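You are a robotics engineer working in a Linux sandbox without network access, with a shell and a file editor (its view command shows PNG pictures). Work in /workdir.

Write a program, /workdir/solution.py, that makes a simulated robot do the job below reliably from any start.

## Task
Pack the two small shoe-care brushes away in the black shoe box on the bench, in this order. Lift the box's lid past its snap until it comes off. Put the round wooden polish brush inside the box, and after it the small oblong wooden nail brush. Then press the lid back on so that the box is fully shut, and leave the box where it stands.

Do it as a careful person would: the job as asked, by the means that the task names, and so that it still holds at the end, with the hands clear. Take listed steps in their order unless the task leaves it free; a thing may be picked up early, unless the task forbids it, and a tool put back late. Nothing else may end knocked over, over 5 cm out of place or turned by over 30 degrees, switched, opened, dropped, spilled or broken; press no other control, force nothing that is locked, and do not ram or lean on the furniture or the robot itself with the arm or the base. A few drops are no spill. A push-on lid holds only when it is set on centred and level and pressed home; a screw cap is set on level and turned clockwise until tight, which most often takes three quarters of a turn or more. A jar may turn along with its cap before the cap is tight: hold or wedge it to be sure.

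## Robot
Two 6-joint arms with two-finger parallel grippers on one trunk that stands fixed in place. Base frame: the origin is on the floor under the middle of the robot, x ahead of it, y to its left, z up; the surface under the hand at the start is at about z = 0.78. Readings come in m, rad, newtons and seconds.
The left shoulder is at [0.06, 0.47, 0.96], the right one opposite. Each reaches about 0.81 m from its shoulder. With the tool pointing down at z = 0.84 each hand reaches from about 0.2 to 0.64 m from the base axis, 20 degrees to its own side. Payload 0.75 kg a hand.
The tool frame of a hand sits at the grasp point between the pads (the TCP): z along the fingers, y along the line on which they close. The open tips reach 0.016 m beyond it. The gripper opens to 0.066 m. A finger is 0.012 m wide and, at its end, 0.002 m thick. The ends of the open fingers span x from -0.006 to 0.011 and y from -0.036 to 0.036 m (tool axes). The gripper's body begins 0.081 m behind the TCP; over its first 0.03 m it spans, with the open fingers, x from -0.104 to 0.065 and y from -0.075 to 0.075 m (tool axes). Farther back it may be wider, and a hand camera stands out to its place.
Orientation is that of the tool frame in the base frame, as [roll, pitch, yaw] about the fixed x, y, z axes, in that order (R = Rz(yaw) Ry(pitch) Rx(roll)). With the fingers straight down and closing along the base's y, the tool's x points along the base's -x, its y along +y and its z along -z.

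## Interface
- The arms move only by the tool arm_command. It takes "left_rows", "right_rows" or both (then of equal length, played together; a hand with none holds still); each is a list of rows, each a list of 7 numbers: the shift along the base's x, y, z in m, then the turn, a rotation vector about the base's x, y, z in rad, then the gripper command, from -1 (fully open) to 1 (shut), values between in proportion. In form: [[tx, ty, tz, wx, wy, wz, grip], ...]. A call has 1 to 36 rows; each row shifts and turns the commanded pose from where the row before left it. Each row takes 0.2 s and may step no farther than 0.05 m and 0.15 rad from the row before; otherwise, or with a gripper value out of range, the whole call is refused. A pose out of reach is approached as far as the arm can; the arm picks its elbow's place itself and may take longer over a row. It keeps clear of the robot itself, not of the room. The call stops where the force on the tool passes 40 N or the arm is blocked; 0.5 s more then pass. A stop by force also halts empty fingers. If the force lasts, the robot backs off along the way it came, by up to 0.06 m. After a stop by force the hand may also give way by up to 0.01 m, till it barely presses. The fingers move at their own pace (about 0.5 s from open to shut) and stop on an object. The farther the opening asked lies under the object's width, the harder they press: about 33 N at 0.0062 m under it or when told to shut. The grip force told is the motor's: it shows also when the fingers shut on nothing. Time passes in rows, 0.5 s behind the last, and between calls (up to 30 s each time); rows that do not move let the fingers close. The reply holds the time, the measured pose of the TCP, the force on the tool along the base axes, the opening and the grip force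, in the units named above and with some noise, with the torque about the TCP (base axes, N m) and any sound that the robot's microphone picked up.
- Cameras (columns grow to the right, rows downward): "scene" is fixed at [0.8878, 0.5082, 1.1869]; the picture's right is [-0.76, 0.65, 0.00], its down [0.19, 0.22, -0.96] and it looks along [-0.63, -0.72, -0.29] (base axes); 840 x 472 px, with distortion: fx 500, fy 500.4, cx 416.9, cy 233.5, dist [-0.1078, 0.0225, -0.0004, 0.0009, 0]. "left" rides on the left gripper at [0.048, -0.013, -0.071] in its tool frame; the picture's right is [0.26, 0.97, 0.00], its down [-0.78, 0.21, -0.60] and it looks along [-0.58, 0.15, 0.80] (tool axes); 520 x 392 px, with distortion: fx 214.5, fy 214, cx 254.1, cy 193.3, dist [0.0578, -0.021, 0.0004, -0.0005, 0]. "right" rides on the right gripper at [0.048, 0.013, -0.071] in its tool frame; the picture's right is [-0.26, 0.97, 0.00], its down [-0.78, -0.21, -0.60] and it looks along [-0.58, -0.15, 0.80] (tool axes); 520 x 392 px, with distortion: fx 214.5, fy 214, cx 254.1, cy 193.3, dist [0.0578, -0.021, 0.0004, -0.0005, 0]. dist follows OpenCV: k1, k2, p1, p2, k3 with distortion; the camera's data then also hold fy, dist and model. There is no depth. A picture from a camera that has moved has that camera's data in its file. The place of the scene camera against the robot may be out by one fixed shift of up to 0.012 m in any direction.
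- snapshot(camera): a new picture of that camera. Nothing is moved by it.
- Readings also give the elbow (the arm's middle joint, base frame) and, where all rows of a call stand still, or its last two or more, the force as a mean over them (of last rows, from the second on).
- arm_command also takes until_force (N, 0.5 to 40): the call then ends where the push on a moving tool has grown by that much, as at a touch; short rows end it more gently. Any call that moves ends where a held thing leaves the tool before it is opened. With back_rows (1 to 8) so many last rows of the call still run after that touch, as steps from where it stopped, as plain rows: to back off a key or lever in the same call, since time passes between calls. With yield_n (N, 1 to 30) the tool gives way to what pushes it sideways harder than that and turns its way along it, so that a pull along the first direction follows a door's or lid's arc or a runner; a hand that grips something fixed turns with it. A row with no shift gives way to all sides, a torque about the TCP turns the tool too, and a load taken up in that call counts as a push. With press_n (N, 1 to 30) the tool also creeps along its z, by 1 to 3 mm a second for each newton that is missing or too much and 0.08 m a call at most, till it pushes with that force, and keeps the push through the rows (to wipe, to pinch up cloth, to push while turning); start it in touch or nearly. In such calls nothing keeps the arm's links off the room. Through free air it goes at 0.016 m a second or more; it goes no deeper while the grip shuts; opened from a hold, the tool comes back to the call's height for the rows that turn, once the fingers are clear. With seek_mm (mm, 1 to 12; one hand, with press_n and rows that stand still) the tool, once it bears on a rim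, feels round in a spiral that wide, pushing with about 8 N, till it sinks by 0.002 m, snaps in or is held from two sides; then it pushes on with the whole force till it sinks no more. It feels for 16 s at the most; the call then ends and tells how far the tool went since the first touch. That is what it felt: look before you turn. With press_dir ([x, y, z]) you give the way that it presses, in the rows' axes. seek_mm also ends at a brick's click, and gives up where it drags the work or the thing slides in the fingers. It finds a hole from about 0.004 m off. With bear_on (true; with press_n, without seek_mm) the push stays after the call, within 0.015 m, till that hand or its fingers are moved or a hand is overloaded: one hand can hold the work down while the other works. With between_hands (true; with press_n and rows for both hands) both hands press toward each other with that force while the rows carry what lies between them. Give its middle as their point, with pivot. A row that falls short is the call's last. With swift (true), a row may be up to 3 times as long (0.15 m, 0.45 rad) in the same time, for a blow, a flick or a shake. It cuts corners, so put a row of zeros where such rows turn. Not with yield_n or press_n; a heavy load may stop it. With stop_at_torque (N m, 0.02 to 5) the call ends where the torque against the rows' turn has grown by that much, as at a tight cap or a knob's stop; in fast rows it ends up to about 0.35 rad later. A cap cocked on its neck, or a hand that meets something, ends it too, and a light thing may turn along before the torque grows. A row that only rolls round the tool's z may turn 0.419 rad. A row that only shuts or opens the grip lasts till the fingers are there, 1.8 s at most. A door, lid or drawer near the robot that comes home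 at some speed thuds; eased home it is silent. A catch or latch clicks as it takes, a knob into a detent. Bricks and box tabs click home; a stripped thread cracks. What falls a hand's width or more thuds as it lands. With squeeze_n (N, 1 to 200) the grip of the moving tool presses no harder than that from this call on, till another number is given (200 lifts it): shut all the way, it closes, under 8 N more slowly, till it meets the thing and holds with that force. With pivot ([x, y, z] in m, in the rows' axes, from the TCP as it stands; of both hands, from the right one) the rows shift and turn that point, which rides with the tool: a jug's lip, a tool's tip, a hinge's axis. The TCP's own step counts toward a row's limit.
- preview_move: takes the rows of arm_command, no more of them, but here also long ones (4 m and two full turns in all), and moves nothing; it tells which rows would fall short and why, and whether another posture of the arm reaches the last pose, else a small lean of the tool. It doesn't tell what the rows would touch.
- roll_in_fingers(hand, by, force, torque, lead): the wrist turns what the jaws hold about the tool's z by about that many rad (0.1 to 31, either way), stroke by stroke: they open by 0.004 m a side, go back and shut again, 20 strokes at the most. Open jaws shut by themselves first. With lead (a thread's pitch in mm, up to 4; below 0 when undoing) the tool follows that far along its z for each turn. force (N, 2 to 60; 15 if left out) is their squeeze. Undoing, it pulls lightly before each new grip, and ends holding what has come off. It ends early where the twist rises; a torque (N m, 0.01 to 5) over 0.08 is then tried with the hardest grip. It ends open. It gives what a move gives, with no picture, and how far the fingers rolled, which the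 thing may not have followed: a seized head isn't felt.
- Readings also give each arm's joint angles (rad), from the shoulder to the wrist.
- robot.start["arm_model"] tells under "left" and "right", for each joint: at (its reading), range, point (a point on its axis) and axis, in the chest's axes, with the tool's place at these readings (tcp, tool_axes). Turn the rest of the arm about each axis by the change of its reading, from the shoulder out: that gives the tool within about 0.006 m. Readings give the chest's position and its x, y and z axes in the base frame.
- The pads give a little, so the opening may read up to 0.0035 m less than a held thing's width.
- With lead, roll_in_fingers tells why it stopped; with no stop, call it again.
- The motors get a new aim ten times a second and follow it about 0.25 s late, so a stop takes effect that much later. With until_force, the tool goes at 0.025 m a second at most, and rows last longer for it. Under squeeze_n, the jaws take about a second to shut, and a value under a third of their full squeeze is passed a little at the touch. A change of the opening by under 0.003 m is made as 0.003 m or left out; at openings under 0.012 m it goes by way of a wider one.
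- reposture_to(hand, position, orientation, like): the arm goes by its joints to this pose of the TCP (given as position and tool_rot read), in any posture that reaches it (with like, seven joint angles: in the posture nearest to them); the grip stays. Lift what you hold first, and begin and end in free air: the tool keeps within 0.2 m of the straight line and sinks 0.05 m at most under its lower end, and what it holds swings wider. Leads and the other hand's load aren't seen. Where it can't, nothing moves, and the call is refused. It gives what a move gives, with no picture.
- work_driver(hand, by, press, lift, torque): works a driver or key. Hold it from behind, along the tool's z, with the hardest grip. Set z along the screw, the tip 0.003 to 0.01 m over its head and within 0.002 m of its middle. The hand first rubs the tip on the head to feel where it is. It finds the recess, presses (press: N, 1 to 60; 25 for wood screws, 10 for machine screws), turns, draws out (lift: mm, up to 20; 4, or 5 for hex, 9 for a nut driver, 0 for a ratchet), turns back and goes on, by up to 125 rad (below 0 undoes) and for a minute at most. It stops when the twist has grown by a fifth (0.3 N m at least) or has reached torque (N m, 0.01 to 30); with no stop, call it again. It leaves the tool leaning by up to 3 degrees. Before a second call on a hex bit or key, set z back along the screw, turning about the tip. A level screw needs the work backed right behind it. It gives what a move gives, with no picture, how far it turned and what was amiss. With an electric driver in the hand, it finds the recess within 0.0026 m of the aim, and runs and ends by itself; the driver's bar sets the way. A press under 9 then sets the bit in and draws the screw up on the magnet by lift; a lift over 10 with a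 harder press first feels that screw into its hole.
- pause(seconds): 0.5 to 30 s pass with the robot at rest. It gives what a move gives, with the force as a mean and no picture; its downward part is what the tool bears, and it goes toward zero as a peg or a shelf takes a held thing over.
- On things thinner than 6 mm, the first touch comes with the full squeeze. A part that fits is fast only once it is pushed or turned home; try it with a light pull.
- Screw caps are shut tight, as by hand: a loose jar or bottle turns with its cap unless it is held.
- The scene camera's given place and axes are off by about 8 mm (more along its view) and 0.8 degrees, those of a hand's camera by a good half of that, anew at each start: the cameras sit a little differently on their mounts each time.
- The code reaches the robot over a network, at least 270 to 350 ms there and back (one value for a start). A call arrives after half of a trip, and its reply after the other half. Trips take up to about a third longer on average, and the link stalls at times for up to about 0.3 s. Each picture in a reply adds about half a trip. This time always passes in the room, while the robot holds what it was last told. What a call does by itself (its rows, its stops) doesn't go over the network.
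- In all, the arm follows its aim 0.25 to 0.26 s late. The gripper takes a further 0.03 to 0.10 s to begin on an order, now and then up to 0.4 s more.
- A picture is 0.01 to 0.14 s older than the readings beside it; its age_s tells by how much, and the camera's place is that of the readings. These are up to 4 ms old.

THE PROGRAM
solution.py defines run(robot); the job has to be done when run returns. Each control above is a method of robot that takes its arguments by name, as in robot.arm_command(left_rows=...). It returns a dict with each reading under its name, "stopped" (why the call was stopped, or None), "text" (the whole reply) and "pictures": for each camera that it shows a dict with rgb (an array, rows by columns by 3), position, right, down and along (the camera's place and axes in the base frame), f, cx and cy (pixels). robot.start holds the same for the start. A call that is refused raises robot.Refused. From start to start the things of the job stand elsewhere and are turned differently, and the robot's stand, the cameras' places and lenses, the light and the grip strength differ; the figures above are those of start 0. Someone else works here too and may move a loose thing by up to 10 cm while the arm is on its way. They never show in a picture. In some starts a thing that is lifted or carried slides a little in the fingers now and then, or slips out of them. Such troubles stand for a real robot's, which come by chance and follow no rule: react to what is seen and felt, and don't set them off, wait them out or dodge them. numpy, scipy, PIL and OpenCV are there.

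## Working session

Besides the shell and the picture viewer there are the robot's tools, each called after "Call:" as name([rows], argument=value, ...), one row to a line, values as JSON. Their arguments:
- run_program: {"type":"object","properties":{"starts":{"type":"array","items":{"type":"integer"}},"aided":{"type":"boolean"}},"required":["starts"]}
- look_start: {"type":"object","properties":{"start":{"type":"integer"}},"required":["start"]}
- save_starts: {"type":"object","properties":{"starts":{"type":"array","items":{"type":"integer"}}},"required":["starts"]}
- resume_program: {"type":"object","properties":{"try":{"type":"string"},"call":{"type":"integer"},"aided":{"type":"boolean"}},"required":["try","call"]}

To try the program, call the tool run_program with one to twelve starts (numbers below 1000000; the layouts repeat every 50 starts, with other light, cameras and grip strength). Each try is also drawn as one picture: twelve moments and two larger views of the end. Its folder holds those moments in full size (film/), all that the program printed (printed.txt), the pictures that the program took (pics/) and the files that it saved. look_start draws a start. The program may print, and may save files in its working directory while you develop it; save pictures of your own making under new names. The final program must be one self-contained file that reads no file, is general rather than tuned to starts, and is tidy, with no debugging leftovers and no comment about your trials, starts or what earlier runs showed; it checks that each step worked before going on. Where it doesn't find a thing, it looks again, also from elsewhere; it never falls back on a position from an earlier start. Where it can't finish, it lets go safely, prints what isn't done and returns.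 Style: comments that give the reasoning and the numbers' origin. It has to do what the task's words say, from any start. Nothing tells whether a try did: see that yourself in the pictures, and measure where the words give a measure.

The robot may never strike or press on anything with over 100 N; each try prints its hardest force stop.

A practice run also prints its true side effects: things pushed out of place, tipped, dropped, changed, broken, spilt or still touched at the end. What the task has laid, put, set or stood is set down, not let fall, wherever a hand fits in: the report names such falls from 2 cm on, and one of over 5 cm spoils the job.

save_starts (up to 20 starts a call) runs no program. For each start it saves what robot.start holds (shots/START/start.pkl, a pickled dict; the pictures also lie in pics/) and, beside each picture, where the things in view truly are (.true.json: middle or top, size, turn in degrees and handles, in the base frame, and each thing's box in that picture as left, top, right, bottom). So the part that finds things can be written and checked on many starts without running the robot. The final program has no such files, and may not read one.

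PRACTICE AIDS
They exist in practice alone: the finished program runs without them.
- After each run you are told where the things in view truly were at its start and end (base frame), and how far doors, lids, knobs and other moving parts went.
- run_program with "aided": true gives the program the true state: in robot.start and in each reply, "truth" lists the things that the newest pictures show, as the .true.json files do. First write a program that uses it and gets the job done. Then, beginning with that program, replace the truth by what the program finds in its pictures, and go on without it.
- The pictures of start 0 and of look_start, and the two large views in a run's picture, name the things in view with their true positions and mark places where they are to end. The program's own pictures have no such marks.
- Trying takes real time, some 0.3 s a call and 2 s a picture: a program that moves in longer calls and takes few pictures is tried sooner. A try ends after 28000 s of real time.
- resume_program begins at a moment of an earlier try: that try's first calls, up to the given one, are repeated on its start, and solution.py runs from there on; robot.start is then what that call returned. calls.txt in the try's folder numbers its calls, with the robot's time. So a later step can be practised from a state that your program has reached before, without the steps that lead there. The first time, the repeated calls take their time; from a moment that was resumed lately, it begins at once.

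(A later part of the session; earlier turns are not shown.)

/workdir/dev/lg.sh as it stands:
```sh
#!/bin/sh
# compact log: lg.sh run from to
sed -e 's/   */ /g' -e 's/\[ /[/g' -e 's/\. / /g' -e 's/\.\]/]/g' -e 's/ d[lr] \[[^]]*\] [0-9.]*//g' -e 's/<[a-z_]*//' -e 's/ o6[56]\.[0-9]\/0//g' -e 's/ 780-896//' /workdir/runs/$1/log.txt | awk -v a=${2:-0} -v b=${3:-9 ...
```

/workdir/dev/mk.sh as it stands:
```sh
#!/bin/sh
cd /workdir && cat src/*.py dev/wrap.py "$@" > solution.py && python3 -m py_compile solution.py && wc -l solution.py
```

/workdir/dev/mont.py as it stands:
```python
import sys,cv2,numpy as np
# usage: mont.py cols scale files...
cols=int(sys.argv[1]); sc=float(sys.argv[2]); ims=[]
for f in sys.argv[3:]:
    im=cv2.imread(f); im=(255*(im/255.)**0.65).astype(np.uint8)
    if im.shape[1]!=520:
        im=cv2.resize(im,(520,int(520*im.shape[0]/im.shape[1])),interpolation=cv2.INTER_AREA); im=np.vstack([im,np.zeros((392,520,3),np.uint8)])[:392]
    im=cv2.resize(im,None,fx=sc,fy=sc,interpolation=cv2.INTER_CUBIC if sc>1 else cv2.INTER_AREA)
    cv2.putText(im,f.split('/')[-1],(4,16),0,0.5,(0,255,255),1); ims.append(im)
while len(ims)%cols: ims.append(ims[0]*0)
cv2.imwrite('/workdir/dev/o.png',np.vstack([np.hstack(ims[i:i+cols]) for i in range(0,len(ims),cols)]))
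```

```bash
cd /workdir && sh dev/lg.sh 022_start0 0 200 200
```

```text
#0 sight [90] [0.89] s1.5 box [509 -99] y-2.4 | lid[510 -100 882 y-90 t0 864-900] box[510 -100 838 y-90 t0] round[572 146 811 y137 t0 780-842] nail[475 135 797 y118 t0 780-814]
#0 sight [91] [0.98] s2.0 box [508 -112] y-2.1 | 
#1 5s travel L[386 239 1007] F[-1 0 6] R[388 -466 1012] F[-15 2 -6] | 
#3 mount [96] [0.59] [0.9 0.3 -0.4 0.1 0.3 -0 ]
#3 mount [97] [0.58] [-0.1 -0.6 -0.5 0.1 -0.1 0.6]
#3 sight [109] [0.93] s1.2 box [503 -111] y-1.4 | 
#3 sight [109] [0.94] s4.0 box [503 -123] y-2.1 | 
#4 13s travel L[510 105 914] F[6 -2 6] R[475 -346 871] F[3 -1 5] | 
#6 sight [114] [0.76] s1.8 box [502 -115] y-1.3 | 
#7 16s pry L[509 66 875] F[-19 12 2] o0.0/26 R[482 -296 859] F[-14 -1 6] o30.0/0 | 
#9 sight [117] [0.75] s1.4 box [501 -113] y-1.2 | 
#10 18s pry L[507 57 864] F[7 -2 5] o0.0/26 R[486 -284 858] F[-13 -2 6] o30.0/0 | lid[510 -101 882 y-90 t0 864-900] box[510 -101 838 y-90 t0]
#11 19s pry L[508 56 865] F[-20 14 4] o0.0/26 | lid[510 -102 882 y-90 t0 864-900] box[510 -102 838 y-90 t0]
#12 20s pry L[507 56 865] F[-7 4 3] o0.0/26 | 
#13 21s pry R[483 -284 856] F[5 0 2] o30.0/0 | 
#14 24s pry L[506 55 864] F[-8 23 0] o0.0/26 R[487 -280 856] F[-6 -21 5] o30.0/0 | lid[510 -101 882 y-90 t0 864-900] box[510 -101 838 y-90 t0]
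#15 26s pry R[485 -280 862] F[9 -19 -10] o29.7/0 | lid[511 -101 882 y-90 t0 864-900] box[511 -101 838 y-90 t0]
#16 28s pry R[489 -279 868] F[-17 -18 4] o29.7/0 | lid[512 -100 885 y-90 t1 864-905] box[511 -101 840 y-90 t1 780-901]
#17 30s pry R[493 -279 870] F[-13 -18 4] o29.7/0 | lid[518 -100 889 y-90 t3 864-914] box[516 -100 845 y-90 t3 780-909]
#18 >> ['heard: pop']
#18 32s pry R[498 -278 873] F[-19 -20 6] o30.0/0 | lid[522 -97 893 y-90 t5 865-922] box[518 -100 847 y-91 t5 780-914]
#19 34s pry R[494 -280 857] F[20 -13 -11] o30.0/0 | lid[518 -101 884 y-91 t0 865-902] box[518 -102 838 y-90 t0]
#20 36s draw_back L[505 68 863] F[19 -11 -7] o0.0/26 R[497 -293 860] F[-17 1 7] o30.0/0 | lid[518 -102 883 y-90 t0 865-901] box[518 -103 838 y-90 t0]
#20 miss [2 1 2] [0.3 -0.1 0.2]
#20 miss [1 -2 -2] [-0.9 0.3 0.2]
#21 37s draw_back L[507 113 861] F[19 -10 -7] o0.0/26 R[511 -335 861] F[-18 2 6] o30.0/0 | 
#21 miss [0 1 1] [0 0.2 -0.1]
#21 miss [-1 -1 -2] [-0.9 0.2 0.4]
#22 42s travel L[368 13 1070] F[-8 13 -8] R[499 -355 908] F[-11 2 5] | 
#24 sight [59 64] [0.92 0.79] s1.2 box [504 -117] y-1.9 lid/seat [1 1 3] [-0.3 0.8 -0.2] | 
#25 45s pinch_lid R[496 -303 884] F[-14 0 7] | 
#26 sight [70] [0.93] s2.6 box [501 -116] y-2.2 | 
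#27 47s pinch_lid R[495 -291 884] F[16 -2 -11] | 
#28 49s pinch_lid R[496 -280 885] F[3 -1 -8] | 
#28 miss [-1 0 0] [-0.1 -0.6 0.4]
#30 sight [111] [0.76] s1.6 box [500 -117] y-2.2 | 
#31 51s pinch_lid R[496 -281 885] F[3 -2 -4] o34.8/33 | lid[518 -102 884 y-90 t0 865-902] box[518 -102 838 y-90 t0]
#32 55s lift_lid R[485 -317 950] F[-7 3 4] o34.8/33 | lid[496 -140 973 y-87 t11 922-1025] box[518 -101 838 y-90 t0]
#32 miss [1 0 -1] [0.3 -0.5 -0.3]
#34 sight [79 96] [0.8 0.7] s1.7 box [501 -115] y-2.1 lid/seat [-19 -40 90] [8.4 -6.8 2.4] | 
#35 58s lift_lid R[487 -313 931] F[-10 0 4] o34.8/33 | lid[500 -134 955 y-87 t10 905-1006]
#36 60s lift_lid R[489 -312 908] F[-14 1 5] o34.8/33 | lid[501 -133 932 y-87 t11 881-984]
#36 miss [-1 -1 0] [-0 0.1 0 ]
#37 61s lift_lid R[495 -313 905] F[-14 1 6] o34.8/33 | lid[507 -133 929 y-87 t9 881-976]
#37 miss [1 0 1] [0.1 -0.4 -0.5]
#38 63s lift_lid R[502 -312 899] F[-14 -1 7] o34.8/33 | lid[514 -133 922 y-87 t8 882-962] box[519 -101 838 y-90 t0]
#38 miss [2 -1 -1] [0.1 0.6 -0.3]
#39 64s lift_lid R[500 -311 888] F[3 1 4] o34.8/33 | lid[518 -132 912 y-89 t8 872-951] box[519 -100 838 y-90 t0]
#39 miss [0 -2 1] [0.1 -0.1 -0.1]
#40 66s lift_lid R[497 -311 880] F[12 0 -9] o34.8/33 | lid[516 -132 897 y-90 t6 863-932] box[517 -100 838 y-90 t0]
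#40 miss [0 -2 1] [0.1 -0.1 -0 ]
#41 67s let_lid_go R[496 -311 879] F[8 0 -8] | lid[516 -132 896 y-90 t7 860-932]
#42 69s let_lid_go R[496 -311 884] F[16 -2 -10] | 
#42 miss [0 0 2] [0.1 -0.2 0.3]
#43 70s lift_lid R[496 -311 884] F[15 -2 -10] | 
#44 72s draw_back R[495 -325 886] F[-9 2 0] | 
#44 miss [0 -1 -3] [-0.2 0.4 -0.4]
#45 74s draw_back R[497 -370 888] F[-16 4 5] | 
#45 miss [-3 -1 -1] [0.2 0.2 -0.5]
#46 76s travel L[372 17 1074] F[-13 17 -10] R[491 -388 907] F[-14 3 6] | 
#48 sight [47 62] [0.6 0.78] s0.8 box [502 -115] y-1.8 lid/seat [1 -32 14] [6.3 0.9 -0.4] | 
#49 80s pinch_lid R[494 -331 876] F[-13 1 8] | 
#50 sight [45] [0.56] s1.0 box [503 -115] y-1.7 | 
#51 81s pinch_lid R[498 -319 878] F[-2 -1 4] | 
#52 84s pinch_lid R[497 -304 877] F[13 -3 -12] | 
#52 miss [0 0 3] [-0 -0.7 0.2]
#54 sight [131] [0.75] s0.8 box [503 -113] y-1.5 | 
#55 86s pinch_lid R[496 -303 879] F[11 -1 -5] o35.4/33 | lid[517 -132 896 y-90 t7 860-932]
#56 90s slide_lid_aside R[494 -402 880] F[-13 5 8] o35.4/33 | lid[516 -231 896 y-90 t6 861-932]
#56 miss [0 0 1] [-0.2 -0.1 -0.1]
#57 91s let_lid_go R[494 -402 880] F[-11 4 6] | lid[516 -233 889 y-90 t9 846-932]
#58 93s let_lid_go R[493 -405 863] F[14 -6 -10] | lid[516 -234 885 y-90 t11 839-932]
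#58 miss [0 3 3] [-0.3 -0.6 -0.1]
#59 94s slide_lid_aside R[493 -404 863] F[15 -6 -10] | 
#60 96s draw_back R[493 -421 862] F[-14 6 7] | 
#60 miss [0 2 1] [0.1 -0.2 -0.1]
#61 98s draw_back R[491 -469 862] F[-14 7 6] | 
#61 miss [1 3 0] [-0 -0.2 -0 ]
#62 100s travel L[370 18 1061] F[12 -14 8] R[496 -487 904] F[-14 7 5] | 
#64 sight [71 71] [0.95 0.66] s0.4 box [502 -114] y-1.8 lid/seat [0 -133 5] [10.1 -0.2 0.2] | 
#65 104s travel L[369 19 1079] F[-1 1 -10] R[490 -490 905] F[-3 1 6] | 
#67 sight [76 77] [0.95 0.7 ] s0.4 box [502 -114] y-1.8 lid/seat [0 -134 5] [9.9 -0.2 0.2] | 
#68 111s travel R[492 -452 894] F[2 0 5] | 
#70 sight [160] [0.8] s1.7 box [504 -112] y-1.4 | 
#71 114s push_lid R[493 -426 869] F[4 -2 5] o0.0/26 | 
#72 115s push_lid R[496 -424 869] F[-9 0 3] o0.0/26 | 
#73 121s push_lid R[502 -288 892] F[-2 0 -7] o0.0/26 | lid[517 -102 897 y-90 t6 863-932] box[517 -99 838 y-90 t0]
#73 miss [-2 3 1] [0.1 0.2 0.5]
#74 123s push_lid R[500 -282 902] F[1 0 -9] o0.0/26 | lid[517 -95 883 y-90 t0 865-901] box[517 -95 838 y-90 t0]
#74 miss [0 3 3] [0.2 -0.5 0 ]
#75 125s draw_back R[498 -299 900] F[17 4 -6] o0.0/26 | 
#75 miss [1 2 1] [0.2 -0.2 -0.1]
#76 126s draw_back R[495 -346 899] F[8 1 -7] o0.0/26 | 
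#76 miss [2 2 2] [0.1 -0.1 -0.4]
#77 132s travel L[374 20 1070] F[-10 12 -5] R[497 -487 904] F[-3 2 5] | 
#79 sight [76 0] [0.69 0 ] s2.1 box [502 -99] y-1.3 lid/seat [5 -139 -6] [3.3 0.9 2.5] | 
#79 sight [56 64] [0.76 0.98] s1.1 box [505 -106] y-1.8 lid/seat [1 1 2] [-0.5 0.3 -0.2] | 
#80 138s travel L[394 167 1065] F[15 -14 4] R[499 -103 946] F[2 2 6] o0.0/26 | 
#81 140s press_lid R[501 -109 919] F[1 2 6] o0.0/26 | 
#82 142s press_lid R[500 -110 916] F[-10 -10 2] o0.0/26 | 
#83 144s press_lid R[500 -110 916] F[6 3 2] o0.0/25 | 
#84 146s press_lid R[500 -110 916] F[8 7 7] o0.0/25 | 
#85 148s press_lid R[500 -110 915] F[8 6 11] o0.0/26 | lid[517 -95 883 y-90 t0 864-901]
#86 >> ['heard: snap']
#86 150s press_lid R[499 -110 914] F[5 5 16] o0.0/26 | lid[516 -96 882 y-90 t0 864-900] box[516 -96 838 y-90 t0]
#87 152s press_lid R[502 -107 962] F[0 0 -8] o0.0/26 | lid[511 -100 882 y-90 t0 864-900] box[511 -100 838 y-90 t0]
#87 miss [0 -1 5] [0.4 -0.2 0.1]
#88 157s travel L[371 23 1069] F[-4 8 -3] R[491 -345 904] F[-7 1 5] | 
#90 sight [68 60] [0.89 0.8 ] s3.4 box [505 -106] y-1.5 lid/seat [-5 -3 9] [0.5 -0.1 1.8] | 
#91 160s leave L[373 23 1072] F[8 -14 7] R[497 -340 998] F[0 0 -8] | 
#91 !! Done.
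end lid[511 -100 882 y-90 t0 864-900] box[511 -100 838 y-90 t0] round[572 146 811 y137 t0 780-842] nail[475 135 797 y118 t0 780-814]
```

View /workdir/runs/022_start0/film.png

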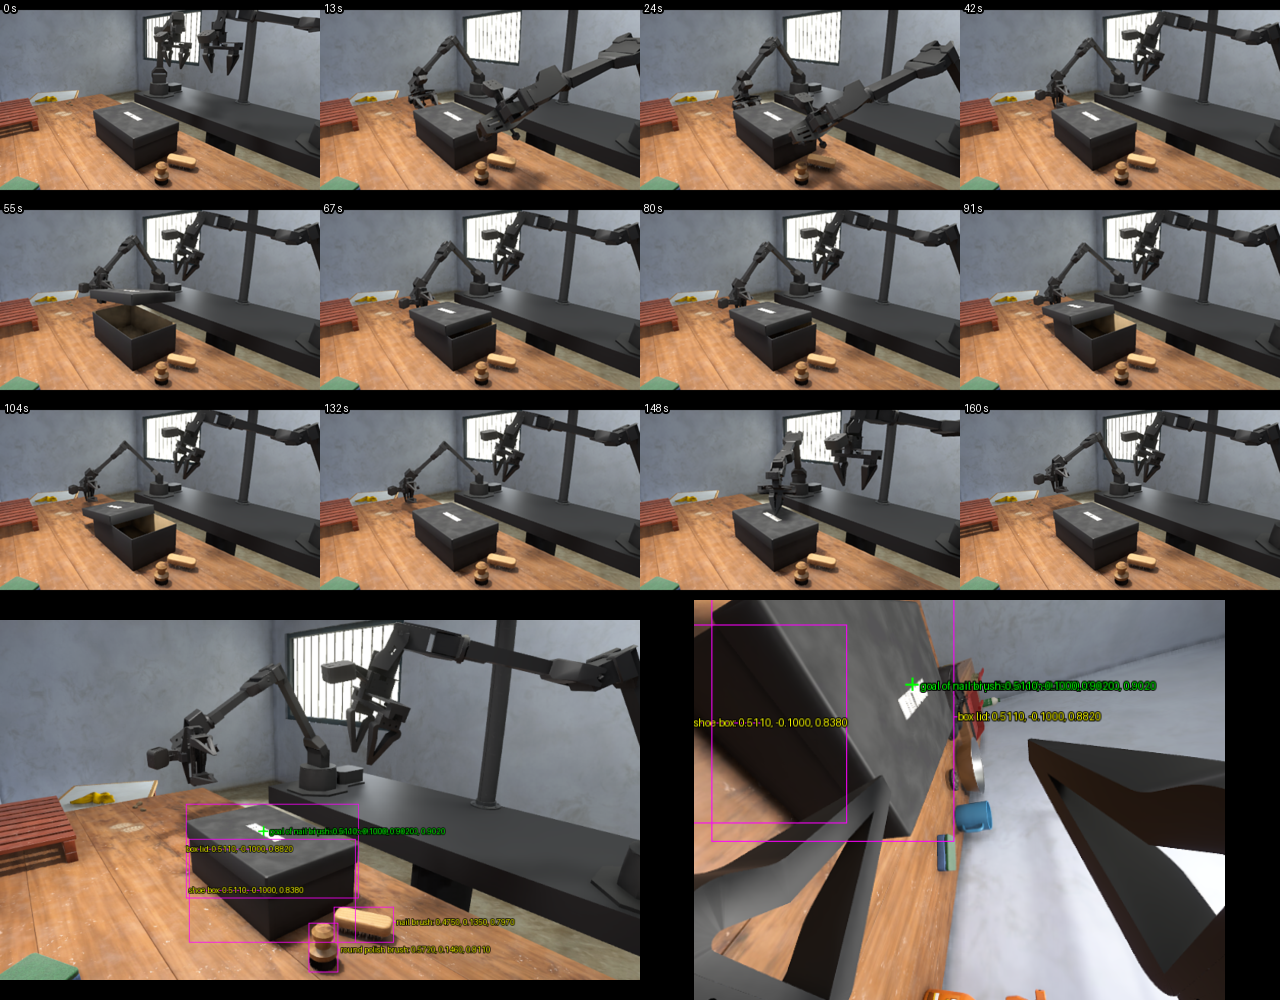

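```bash
cd /workdir; for r in 63 2 5; do echo == $r; sh dev/lg.sh 022_start$r 0 200 200 | grep -v miss | grep -E "lift_lid|push_lid|press_lid|!!|>>" | grep -E "lid\[|!!|>>" | cut -c1-150; done
```

```text
== 63
#18 >> ['heard: pop']
#33 57s lift_lid R[445 -355 948] F[-11 3 5] o34.8/23 | lid[450 -186 973 y-88 t11 919-1026] box[468 -148 838 y-91 t0]
#36 60s lift_lid R[445 -352 931] F[2 -3 3] o34.8/23 | lid[451 -181 955 y-89 t10 905-1006]
#37 62s lift_lid R[444 -351 908] F[-10 2 6] o34.8/23 | lid[450 -181 933 y-88 t10 882-984]
#38 63s lift_lid R[452 -352 906] F[-12 1 6] o34.8/23 | lid[459 -181 930 y-89 t9 882-978]
#39 65s lift_lid R[459 -352 899] F[-12 1 6] o34.8/22 | lid[465 -181 922 y-89 t8 882-962] box[469 -148 838 y-91 t0 780-897]
#40 67s lift_lid R[455 -352 888] F[3 -1 4] o34.8/23 | lid[468 -181 911 y-91 t8 870-952] box[468 -148 838 y-91 t0]
#41 68s lift_lid R[451 -351 880] F[11 -2 -12] o34.8/23 | lid[465 -181 898 y-91 t6 862-934] box[467 -148 838 y-91 t0]
#74 125s push_lid R[457 -328 894] F[1 -3 -8] o0.0/17 | lid[466 -148 883 y-91 t0 865-901] box[466 -148 838 y-91 t0]
#75 128s push_lid R[456 -322 907] F[-1 -1 -9] o0.0/18 | lid[466 -141 883 y-92 t0 865-901] box[466 -142 838 y-91 t0]
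#84 >> ['heard: snap']
#84 149s press_lid R[458 -148 921] F[-6 -2 13] o0.0/18 | lid[466 -142 882 y-92 t0 864-900]
#85 151s press_lid R[460 -149 965] F[0 2 -8] o0.0/18 | lid[464 -143 882 y-91 t0 864-900] box[464 -143 838 y-91 t0]
#89 !! Done.
== 2
#18 >> ['heard: pop']
#32 55s lift_lid R[455 -293 949] F[3 2 3] o35.1/23 | lid[451 -128 973 y-88 t12 918-1028] box[469 -91 838 y-90 t0]
#35 58s lift_lid R[455 -291 932] F[3 -1 4] o35.1/24 | lid[450 -124 954 y-88 t10 903-1005]
#36 60s lift_lid R[456 -293 909] F[-12 2 6] o35.1/24 | lid[451 -126 931 y-88 t11 880-983]
#37 61s lift_lid R[464 -292 907] F[-12 0 5] o35.1/24 | lid[461 -125 930 y-88 t10 880-979]
#38 63s lift_lid R[471 -292 899] F[-13 1 5] o35.1/24 | lid[467 -126 922 y-88 t8 882-963] box[470 -91 838 y-90 t0]
#39 64s lift_lid R[466 -292 889] F[4 -1 3] o35.1/24 | lid[468 -125 912 y-90 t8 872-952]
#40 66s lift_lid R[463 -292 881] F[8 0 -4] o35.1/24 | lid[467 -124 899 y-90 t6 863-935] box[468 -91 838 y-90 t0]
#74 122s push_lid R[463 -267 893] F[-3 -2 -6] o0.0/19 | lid[468 -91 883 y-91 t0 865-901]
#75 124s push_lid R[462 -262 905] F[-1 -1 -8] o0.0/19 | lid[468 -87 883 y-91 t0 865-901] box[468 -87 838 y-90 t0]
#82 142s press_lid R[461 -89 923] F[0 -2 8] o0.0/19 | lid[468 -86 883 y-91 t0 865-901]
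#83 144s press_lid R[461 -90 923] F[-8 -9 8] o0.0/19 | lid[468 -87 883 y-91 t0 865-901]
#84 >> ['heard: snap']
#84 146s press_lid R[461 -90 922] F[-9 -10 11] o0.0/19 | lid[468 -87 882 y-91 t0 864-900]
#85 148s press_lid R[461 -90 963] F[1 0 -8] o0.0/19 | lid[467 -88 882 y-91 t0 864-900] box[467 -88 838 y-90 t0]
#89 !! Done.
== 5
#17 >> ['heard: pop']
#32 55s lift_lid R[516 -299 949] F[-18 2 5] o34.8/33 | lid[497 -137 971 y-84 t11 916-1025] box[513 -95 838 y-88 t0]
#35 58s lift_lid R[518 -297 931] F[5 -1 4] o34.8/33 | lid[497 -130 955 y-84 t12 899-1010]
#36 58s lift_lid R[515 -298 928] F[20 0 -10] o34.8/33 | lid[496 -130 953 y-85 t12 898-1009]
#37 60s lift_lid R[515 -298 931] F[19 0 -10] o34.8/33 | lid[495 -131 956 y-84 t12 900-1012]
#38 62s lift_lid R[513 -298 909] F[-15 0 6] o34.8/33 | lid[493 -131 934 y-84 t12 878-989]
#39 63s lift_lid R[521 -296 909] F[-18 1 6] o34.8/33 | lid[499 -129 933 y-84 t11 880-986]
#40 65s lift_lid R[529 -297 900] F[-20 0 6] o34.8/33 | lid[507 -129 924 y-84 t8 880-967]
#41 66s lift_lid R[526 -298 889] F[8 0 1] o34.8/34 | lid[512 -130 913 y-87 t9 869-957] box[512 -95 838 y-88 t0]
#42 68s lift_lid R[522 -298 879] F[16 -1 -10] o34.8/33 | lid[510 -129 898 y-87 t7 859-938] box[510 -95 838 y-88 t0]
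#75 122s push_lid R[515 -272 893] F[-2 -3 -8] o0.0/26 | lid[509 -97 897 y-88 t6 863-932] box[509 -95 838 y-88 t0]
#76 124s push_lid R[515 -267 904] F[-2 -2 -10] o0.0/26 | lid[509 -91 883 y-88 t0 865-901] box[509 -91 838 y-88 t0]
#84 >> ['heard: snap']
#84 143s press_lid R[505 -97 923] F[6 3 13] o0.0/26 | lid[509 -91 882 y-88 t0 864-900]
#85 145s press_lid R[506 -96 962] F[-1 -3 -9] o0.0/26 | lid[508 -92 882 y-88 t0 864-900] box[508 -92 838 y-88 t0]
#89 !! Done.
```

```bash
cd /workdir && sh dev/mk.sh && df -h /workdir | tail -1 && du -sh runs
```

```text
1743 solution.py
/dev/vda        252G  2.4G   79G   3% /
928M	runs
```

Call:
run_program(starts=[1,3,4,6,7,8], aided=true)

```text
start 1: the program ran to its end; ended at 314 s after 159 calls; force stops 3, the hardest at 40 N; side effects: none; picture: runs/023_start1/film.png
truly, at the start (base frame, m): shoe box middle [0.46, -0.05, 0.838], turned -90.0 degrees; round polish brush middle [0.542, 0.164, 0.811], turned 27.0 degrees; nail brush middle [0.268, 0.145, 0.797], turned 22.0 degrees; box lid middle [0.46, -0.05, 0.882], turned -90.0 degrees
truly, at the end (base frame, m): shoe box middle [0.467, -0.049, 0.838], turned -89.0 degrees; box lid middle [0.467, -0.049, 0.882], turned -89.0 degrees
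truly, parts that move: left bench drawer slides from 0 (shut) to 320 (open) mm: 0 at the start, 0 to 0 on the way, 0 at the end
#75 Setback: the round polish brush is not where it was
#109 Setback: the nail brush is not where it was
#159 Done.

start 3: the program ran to its end; ended at 257 s after 129 calls; force stops 0; side effects: none; picture: runs/023_start3/film.png
truly, at the start (base frame, m): shoe box middle [0.46, -0.1, 0.838], turned -90.0 degrees; round polish brush middle [0.607, 0.101, 0.811], turned -43.0 degrees; nail brush middle [0.378, 0.241, 0.797], turned -130.0 degrees; box lid middle [0.46, -0.1, 0.882], turned -90.0 degrees
truly, at the end (base frame, m): shoe box middle [0.465, -0.096, 0.838], turned -89.0 degrees; round polish brush middle [0.607, 0.101, 0.811], turned -43.0 degrees; nail brush middle [0.378, 0.241, 0.797], turned -130.0 degrees; box lid middle [0.467, -0.236, 0.884], turned -89.0 degrees; black polish lid middle [0.805, 0.22, 0.799], turned -90.0 degrees; black polish tin middle [0.805, 0.22, 0.79], turned -90.0 degrees; black school shoe middle [0.611, 0.387, 0.822], turned -89.0 degrees; sponge middle [0.87, -0.04, 0.796]; crumb of dried mud middle [0.515, -0.77, 0.786], turned -50.0 degrees; plastic bath mug middle [0.942, 0.151, 0.838], turned -100.0 degrees; crumb of dried mud middle [0.506, -0.847, 0.787], turned 30.0 degrees; black school shoe middle [0.622, 0.501, 0.823], turned -87.0 degrees
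truly, parts that move: left bench drawer slides from 0 (shut) to 320 (open) mm: 0 at the start, 0 to 0 on the way, 0 at the end
#78 Setback: the round polish brush is not where it was
#86 Setback: the round polish brush is not where it was
#94 Setback: the round polish brush is not where it was
#102 Setback: the round polish brush is not where it was
#112 Setback: the round polish brush is not where it was
#118 Setback: the round polish brush is not where it was
#128 Setback: the round polish brush is not where it was
#129 Not done: put the round polish brush in; put the nail brush in; press the lid back on

start 4: the program ran to its end; ended at 373 s after 197 calls; force stops 0; side effects: none; picture: runs/023_start4/film.png
truly, at the start (base frame, m): shoe box middle [0.46, -0.05, 0.838], turned -90.0 degrees; round polish brush middle [0.646, 0.196, 0.811], turned -56.0 degrees; nail brush middle [0.437, 0.291, 0.797], turned -82.0 degrees; box lid middle [0.46, -0.05, 0.882], turned -90.0 degrees
truly, at the end (base frame, m): shoe box middle [0.462, -0.048, 0.838], turned -89.0 degrees; box lid middle [0.462, -0.048, 0.882], turned -89.0 degrees
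#115 Setback: the nail brush is not seen in the box
#129 Setback: the nail brush is not where it was
#151 Setback: the nail brush was not found
#197 Done.

start 6: the program ran to its end; ended at 373 s after 184 calls; force stops 0; side effects: nail brush was let fall 3 cm into its place; picture: runs/023_start6/film.png
truly, at the start (base frame, m): shoe box middle [0.51, -0.1, 0.838], turned -90.0 degrees; round polish brush middle [0.575, 0.17, 0.811], turned 170.0 degrees; nail brush middle [0.367, 0.073, 0.797], turned 69.0 degrees; box lid middle [0.51, -0.1, 0.882], turned -90.0 degrees
truly, at the end (base frame, m): shoe box middle [0.516, -0.095, 0.838], turned -90.0 degrees; box lid middle [0.516, -0.231, 0.885], turned -90.0 degrees; right bench drawer middle [0.498, -0.51, 0.672], slid to 0.0 (shut 0.0, open 0.32); left bench drawer middle [0.498, 0.15, 0.672], slid to 0.0 (shut 0.0, open 0.32); crumb of dried mud middle [0.556, -0.847, 0.787], turned 30.0 degrees
truly, parts that move: right bench drawer slides from 0 (shut) to 320 (open) mm: 0 at the start, 0 to 0 on the way, 0 at the end; left bench drawer slides from 0 (shut) to 320 (open) mm: 0 at the start, 0 to 0 on the way, 0 at the end
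#103 Setback: stopped in row 4 (left hand): the held thing left the tool
#107 Setback: the nail brush is not where it was
#113 Setback: the nail brush is not where it was
#119 Setback: the nail brush is not where it was
#151 Setback: the nail brush is not seen in the box
#157 Setback: the nail brush is not where it was
#183 Setback: the nail brush is not where it was
#184 Not done: put the nail brush in; press the lid back on

start 7: the program ran to its end; ended at 339 s after 176 calls; force stops 0; side effects: none; picture: runs/023_start7/film.png
truly, at the start (base frame, m): shoe box middle [0.46, -0.05, 0.838], turned -90.0 degrees; round polish brush middle [0.565, 0.31, 0.811], turned -26.0 degrees; nail brush middle [0.4, 0.277, 0.797], turned 147.0 degrees; box lid middle [0.46, -0.05, 0.882], turned -90.0 degrees
truly, at the end (base frame, m): shoe box middle [0.461, -0.047, 0.838], turned -89.0 degrees; box lid middle [0.461, -0.047, 0.882], turned -89.0 degrees
#71 Setback: the round polish brush is not where it was
#79 Setback: the round polish brush is not where it was
#85 Setback: the round polish brush is not where it was
#93 Setback: the round polish brush is not where it was
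#99 Setback: the round polish brush is not where it was
#176 Done.

start 8: the program ran to its end; ended at 271 s after 145 calls; force stops 0; side effects: sole brush was dropped, not set down; nail brush was let fall 5 cm into its place; picture: runs/023_start8/film.png
truly, at the start (base frame, m): shoe box middle [0.46, -0.1, 0.838], turned -90.0 degrees; round polish brush middle [0.575, 0.146, 0.811], turned 146.0 degrees; nail brush middle [0.344, 0.159, 0.797], turned -160.0 degrees; box lid middle [0.46, -0.1, 0.882], turned -90.0 degrees
truly, at the end (base frame, m): shoe box middle [0.467, -0.093, 0.838], turned -91.0 degrees; box lid middle [0.467, -0.093, 0.882], turned -91.0 degrees
#98 Setback: the nail brush is not where it was
#145 Done.
```

```bash
cd /workdir; sh dev/lg.sh 023_start8 62 130 200 | grep -v -E "miss|sight"; ls runs/023_start8/*brush.jpg
```

```text
#62 97s let_lid_go R[453 -394 864] F[8 -2 -10] | lid[465 -236 885 y-91 t11 837-932]
#63 99s slide_lid_aside R[453 -394 864] F[8 -3 -9] | 
#64 100s draw_back R[453 -409 863] F[-13 5 6] | 
#65 102s draw_back R[453 -455 861] F[-11 7 6] | 
#66 104s travel L[336 15 1071] F[16 -25 11] R[453 -478 905] F[-12 6 4] | 
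#69 108s travel L[247 202 1046] F[8 -14 3] | 
#70 brushes nail0 [344 151] c0.89 v1.00 roun0 [578 135] c0.52 v1.00
#71 112s travel L[528 118 968] F[-4 2 4] | 
#72 brushes nail0 [340 152] c0.90 v0.64 roun0 [576 136] c0.56 v1.00
#73 118s travel L[561 141 908] F[4 -2 6] | 
#74 brushes roun0 [576 136] c0.53 v1.00
#75 121s pick L[570 140 879] F[-11 7 3] | 
#76 brushes roun0 [577 136] c0.53 v1.00
#77 124s pick L[579 136 838] F[3 -3 5] o57.0/0 | 
#78 brushes roun0 [577 136] c0.41 v1.00
#79 126s pick L[579 137 836] F[-8 5 5] o28.6/33 | round[576 147 811 y146 t0 780-842]
#80 128s pick L[577 137 867] F[0 0 -9] o28.6/33 | round[574 147 842 y146 t1 811-874]
#81 132s travel L[438 -50 991] F[-14 17 -4] o28.6/33 | round[446 -42 966 y79 t14 929-1004]
#84 135s put L[441 -50 986] F[-5 7 1] o28.6/33 | round[449 -44 963 y80 t15 925-1001]
#85 138s put L[440 -48 854] F[-22 26 0] o28.6/33 | round[446 -38 832 y79 t3 799-864]
#86 139s put L[440 -49 839] F[-9 12 4] o28.6/32 | round[445 -39 816 y78 t3 784-849]
#87 141s put L[440 -50 836] F[16 -19 11] o42.4/0 | lid[465 -236 884 y-91 t11 837-931] box[467 -99 837 y-91 t0 780-895] round[447 -39 815 y78 t0 784-846]
#88 144s put L[440 -54 996] F[17 -21 2] o42.4/0 | lid[465 -236 885 y-91 t11 837-932] box[467 -99 838 y-91 t0]
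#89 146s travel L[380 -26 992] F[-17 18 -6] | 
#90 brushes roun0 [447 -46] c0.89 v1.00
#91 151s travel L[252 200 1050] F[10 -13 3] | 
#92 brushes nail0 [345 147] c0.90 v1.00
#93 154s travel L[331 92 987] F[-3 5 3] | 
#94 brushes nail0 [345 153] c0.89 v1.00
#95 161s travel L[387 166 886] F[2 -2 5] | 
#96 brushes nail0 [344 155] c0.89 v0.55
#97 166s pick L[380 168 855] F[2 -2 6] | nail[300 104 797 y-160 t0 780-814]
#98 brushes 
#98 !! Setback: the nail brush is not where it was
#99 170s travel L[252 198 1046] F[10 -14 5] | 
#100 brushes nail0 [286 80] c0.83 v1.00
#101 174s travel L[271 25 987] F[1 0 5] | 
#102 brushes nail0 [286 84] c0.88 v1.00
#103 184s travel L[244 71 886] F[1 -3 6] | 
#104 brushes nail0 [290 84] c0.92 v0.50
#105 188s pick L[313 93 856] F[-9 14 2] | 
#106 brushes nail0 [285 83] c0.89 v1.00
#107 191s pick L[307 92 810] F[3 -3 6] o59.9/0 | 
#108 brushes nail0 [282 83] c0.88 v1.00
#109 193s pick L[307 92 810] F[-2 4 5] o34.8/33 | nail[286 88 797 y-161 t0 780-814]
#110 195s pick L[307 92 846] F[1 1 -9] o34.8/33 | nail[286 89 832 y-161 t2 814-851]
#111 202s travel L[418 -28 986] F[-15 18 -4] o34.8/32 | nail[449 -25 975 y2 t24 948-1002]
#114 204s put L[418 -27 985] F[-18 23 -8] o34.8/33 | nail[447 -24 976 y2 t23 951-1002]
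#115 207s put L[417 -26 871] F[-20 25 5] o35.1/33 | round[448 -39 816 y78 t2 784-847] nail[445 -23 863 y0 t12 841-884]
#116 209s put L[418 -28 843] F[4 -4 6] o34.8/33 | round[467 -46 815 y76 t0 784-846] nail[442 -20 851 y8 t34 808-894]
#117 211s put L[419 -27 843] F[6 -7 1] o48.9/0 | round[474 -58 815 y76 t0 784-846] nail[457 -15 801 y5 t77 780-823]
#118 214s put L[423 -31 987] F[15 -18 1] o48.9/0 | 
#119 217s travel L[417 11 986] F[20 -21 4] | 
#120 brushes nail0 [457 -17] c0.44 v1.00 roun0 [474 -69] c0.87 v1.00
#121 220s travel L[340 15 1078] F[4 -7 -4] R[455 -486 904] F[-10 6 7] | 
#124 226s travel R[454 -451 891] F[2 -2 6] | 
#127 229s push_lid R[457 -423 869] F[3 -2 6] o0.0/26 | 
#128 230s push_lid R[458 -421 869] F[16 -4 -6] o0.0/26 | 
#129 231s push_lid R[459 -422 870] F[-5 2 -5] o0.0/26 | 
#130 237s push_lid R[464 -281 892] F[0 -2 -9] o0.0/25 | lid[467 -100 897 y-91 t6 863-932] box[467 -98 838 y-91 t0] round[474 -57 815 y76 t0 784-846] nail[457 -13 801 y5 t78 780-823]
end lid[467 -93 882 y-91 t0 864-900] box[467 -93 838 y-91 t0] round[473 -52 815 y76 t0 784-846] nail[456 -8 801 y5 t78 780-823]
runs/023_start8/v070_30_brush.jpg
runs/023_start8/v072_32_brush.jpg
runs/023_start8/v074_34_brush.jpg
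runs/023_start8/v076_36_brush.jpg
runs/023_start8/v078_38_brush.jpg
runs/023_start8/v090_42_brush.jpg
runs/023_start8/v092_44_brush.jpg
runs/023_start8/v094_46_brush.jpg
runs/023_start8/v096_48_brush.jpg
runs/023_start8/v098_50_brush.jpg
runs/023_start8/v100_52_brush.jpg
runs/023_start8/v102_54_brush.jpg
runs/023_start8/v104_56_brush.jpg
runs/023_start8/v106_58_brush.jpg
runs/023_start8/v108_60_brush.jpg
runs/023_start8/v120_64_brush.jpg
```

```bash
cd /workdir && python3 dev/mont.py 4 0.75 runs/023_start8/*brush.jpg
```

```text
(no output)
```

View /workdir/dev/o.png

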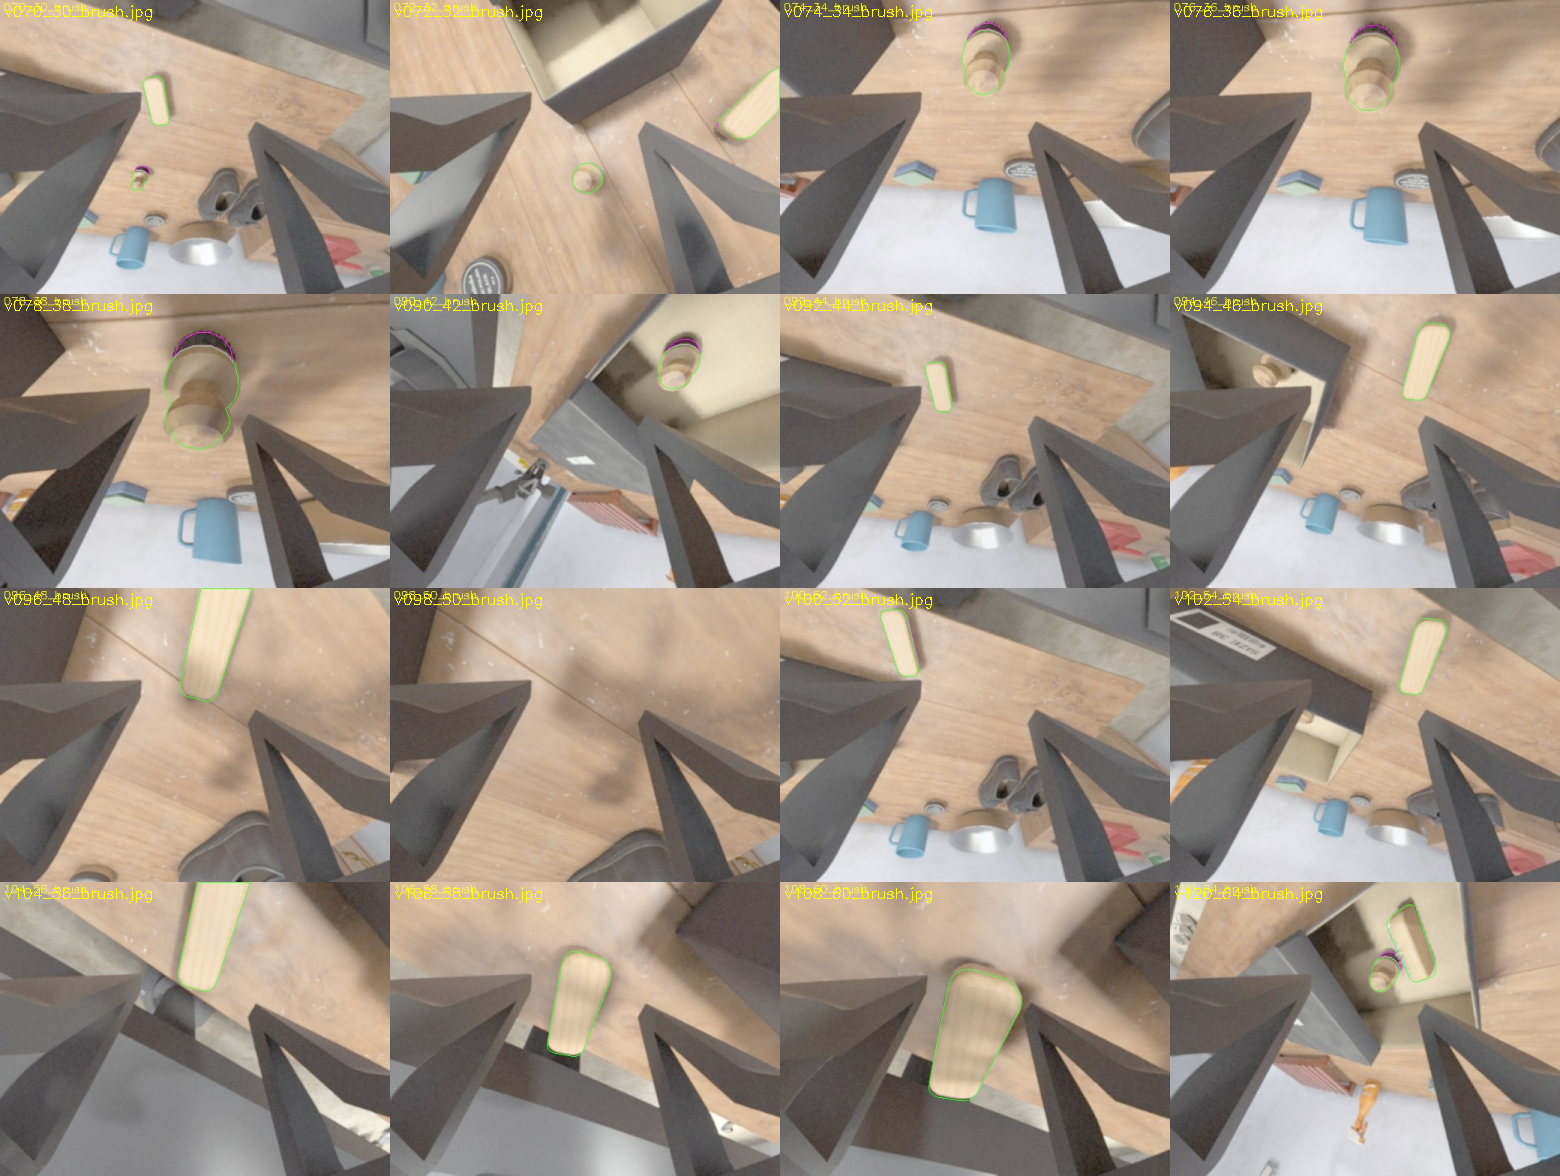

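```bash
cd /workdir && sh dev/lg.sh 023_start3 66 130 200 | grep -v -E "miss|sight" | cut -c1-120 | head -40; python3 dev/mont.py 4 0.75 $(ls runs/023_start3/*brush.jpg | head -12)
```

```text
#66 brushes nail0 [380 239] c0.92 v1.00 nail0 [631 73] c0.42 v1.00
#67 108s travel L[371 277 984] F[2 -2 6] | 
#68 brushes nail0 [376 237] c0.88 v1.00 nail1 [295 158] c0.66 v0.50
#69 112s travel L[554 112 964] F[-20 17 -4] | 
#70 brushes nail0 [592 98] c0.46 v0.91 nail0 [679 -41] c0.47 v0.94 nail1 [804 -163] c0.34 v1.00 nail1 [787 -188] c0.36 v
#71 118s travel L[223 191 988] F[0 -1 7] | 
#72 brushes nail0 [380 238] c0.81 v1.00 nail0 [636 86] c0.48 v1.00
#73 123s travel L[559 35 973] F[-7 7 2] | 
#74 brushes nail1 [688 -93] c0.42 v1.00 roun0 [609 97] c0.59 v0.88 roun1 [771 -178] c0.32 v1.00 roun1 [718 -294] c0.35 v
#75 128s travel L[588 115 905] F[5 -3 6] | 
#76 brushes roun0 [606 96] c0.45 v1.00 roun1 [674 -53] c0.40 v0.81 nail1 [781 -160] c0.44 v0.72
#77 131s pick L[598 107 876] F[-27 14 -1] | 
#78 brushes nail1 [534 134] c0.66 v0.34 nail1 [527 132] c0.36 v0.27
#78 !! Setback: the round polish brush is not where it was
#79 137s travel L[253 199 1048] F[10 -12 4] | 
#80 brushes nail0 [379 238] c0.90 v1.00 roun0 [606 96] c0.48 v1.00 nail0 [640 -8] c0.38 v0.27 nail2 [370 86] c0.36 v0.50
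#81 142s travel L[532 133 972] F[3 -3 7] | 
#82 brushes nail0 [562 136] c0.45 v0.94
#83 147s travel L[305 276 984] F[1 0 7] | 
#84 brushes nail0 [380 237] c0.81 v1.00 roun0 [365 231] c0.48 v1.00 roun0 [366 227] c0.52 v1.00 nail1 [655 38] c0.53 v0.
#85 152s travel L[367 226 909] F[2 -3 6] | 
#86 brushes nail0 [378 237] c0.88 v1.00 nail1 [664 27] c0.44 v0.81 roun0 [613 94] c0.45 v1.00
#86 !! Setback: the round polish brush is not where it was
#87 157s travel L[251 199 1041] F[9 -12 3] | 
#88 brushes nail0 [379 239] c0.92 v1.00 roun0 [607 97] c0.44 v1.00 roun1 [640 29] c0.42 v0.60
#89 162s travel L[567 102 971] F[4 -3 6] | 
#90 brushes roun0 [606 97] c0.69 v0.89 nail0 [675 -77] c0.52 v1.00 roun1 [675 -75] c0.39 v1.00
#91 166s travel L[591 121 901] F[4 -2 6] | 
#92 brushes nail1 [679 -56] c0.44 v1.00 nail0 [679 0] c0.30 v1.00 roun0 [605 96] c0.38 v1.00 roun0 [552 131] c0.58 v0.20
#93 170s pick L[597 107 877] F[-23 14 0] | 
#94 brushes nail1 [529 131] c0.60 v0.28
#94 !! Setback: the round polish brush is not where it was
#95 175s travel L[252 200 1047] F[10 -13 3] | 
#96 brushes nail0 [378 239] c0.92 v1.00 roun0 [605 97] c0.47 v1.00 roun1 [639 27] c0.43 v0.51 nail2 [369 87] c0.41 v0.50
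#97 180s travel L[566 101 975] F[4 -2 8] | 
#98 brushes roun0 [607 96] c0.61 v0.86 nail1 [677 -66] c0.40 v1.00 nail1 [790 -163] c0.34 v1.00 nail1 [794 -134] c0.33 v
#99 186s travel L[592 121 901] F[5 -4 6] | 
#100 brushes nail1 [678 -62] c0.42 v1.00 nail0 [663 36] c0.34 v1.00 roun0 [606 96] c0.37 v1.00 roun0 [551 130] c0.61 v0.
#101 189s pick L[598 107 877] F[-24 13 1] | 
#102 brushes 
```

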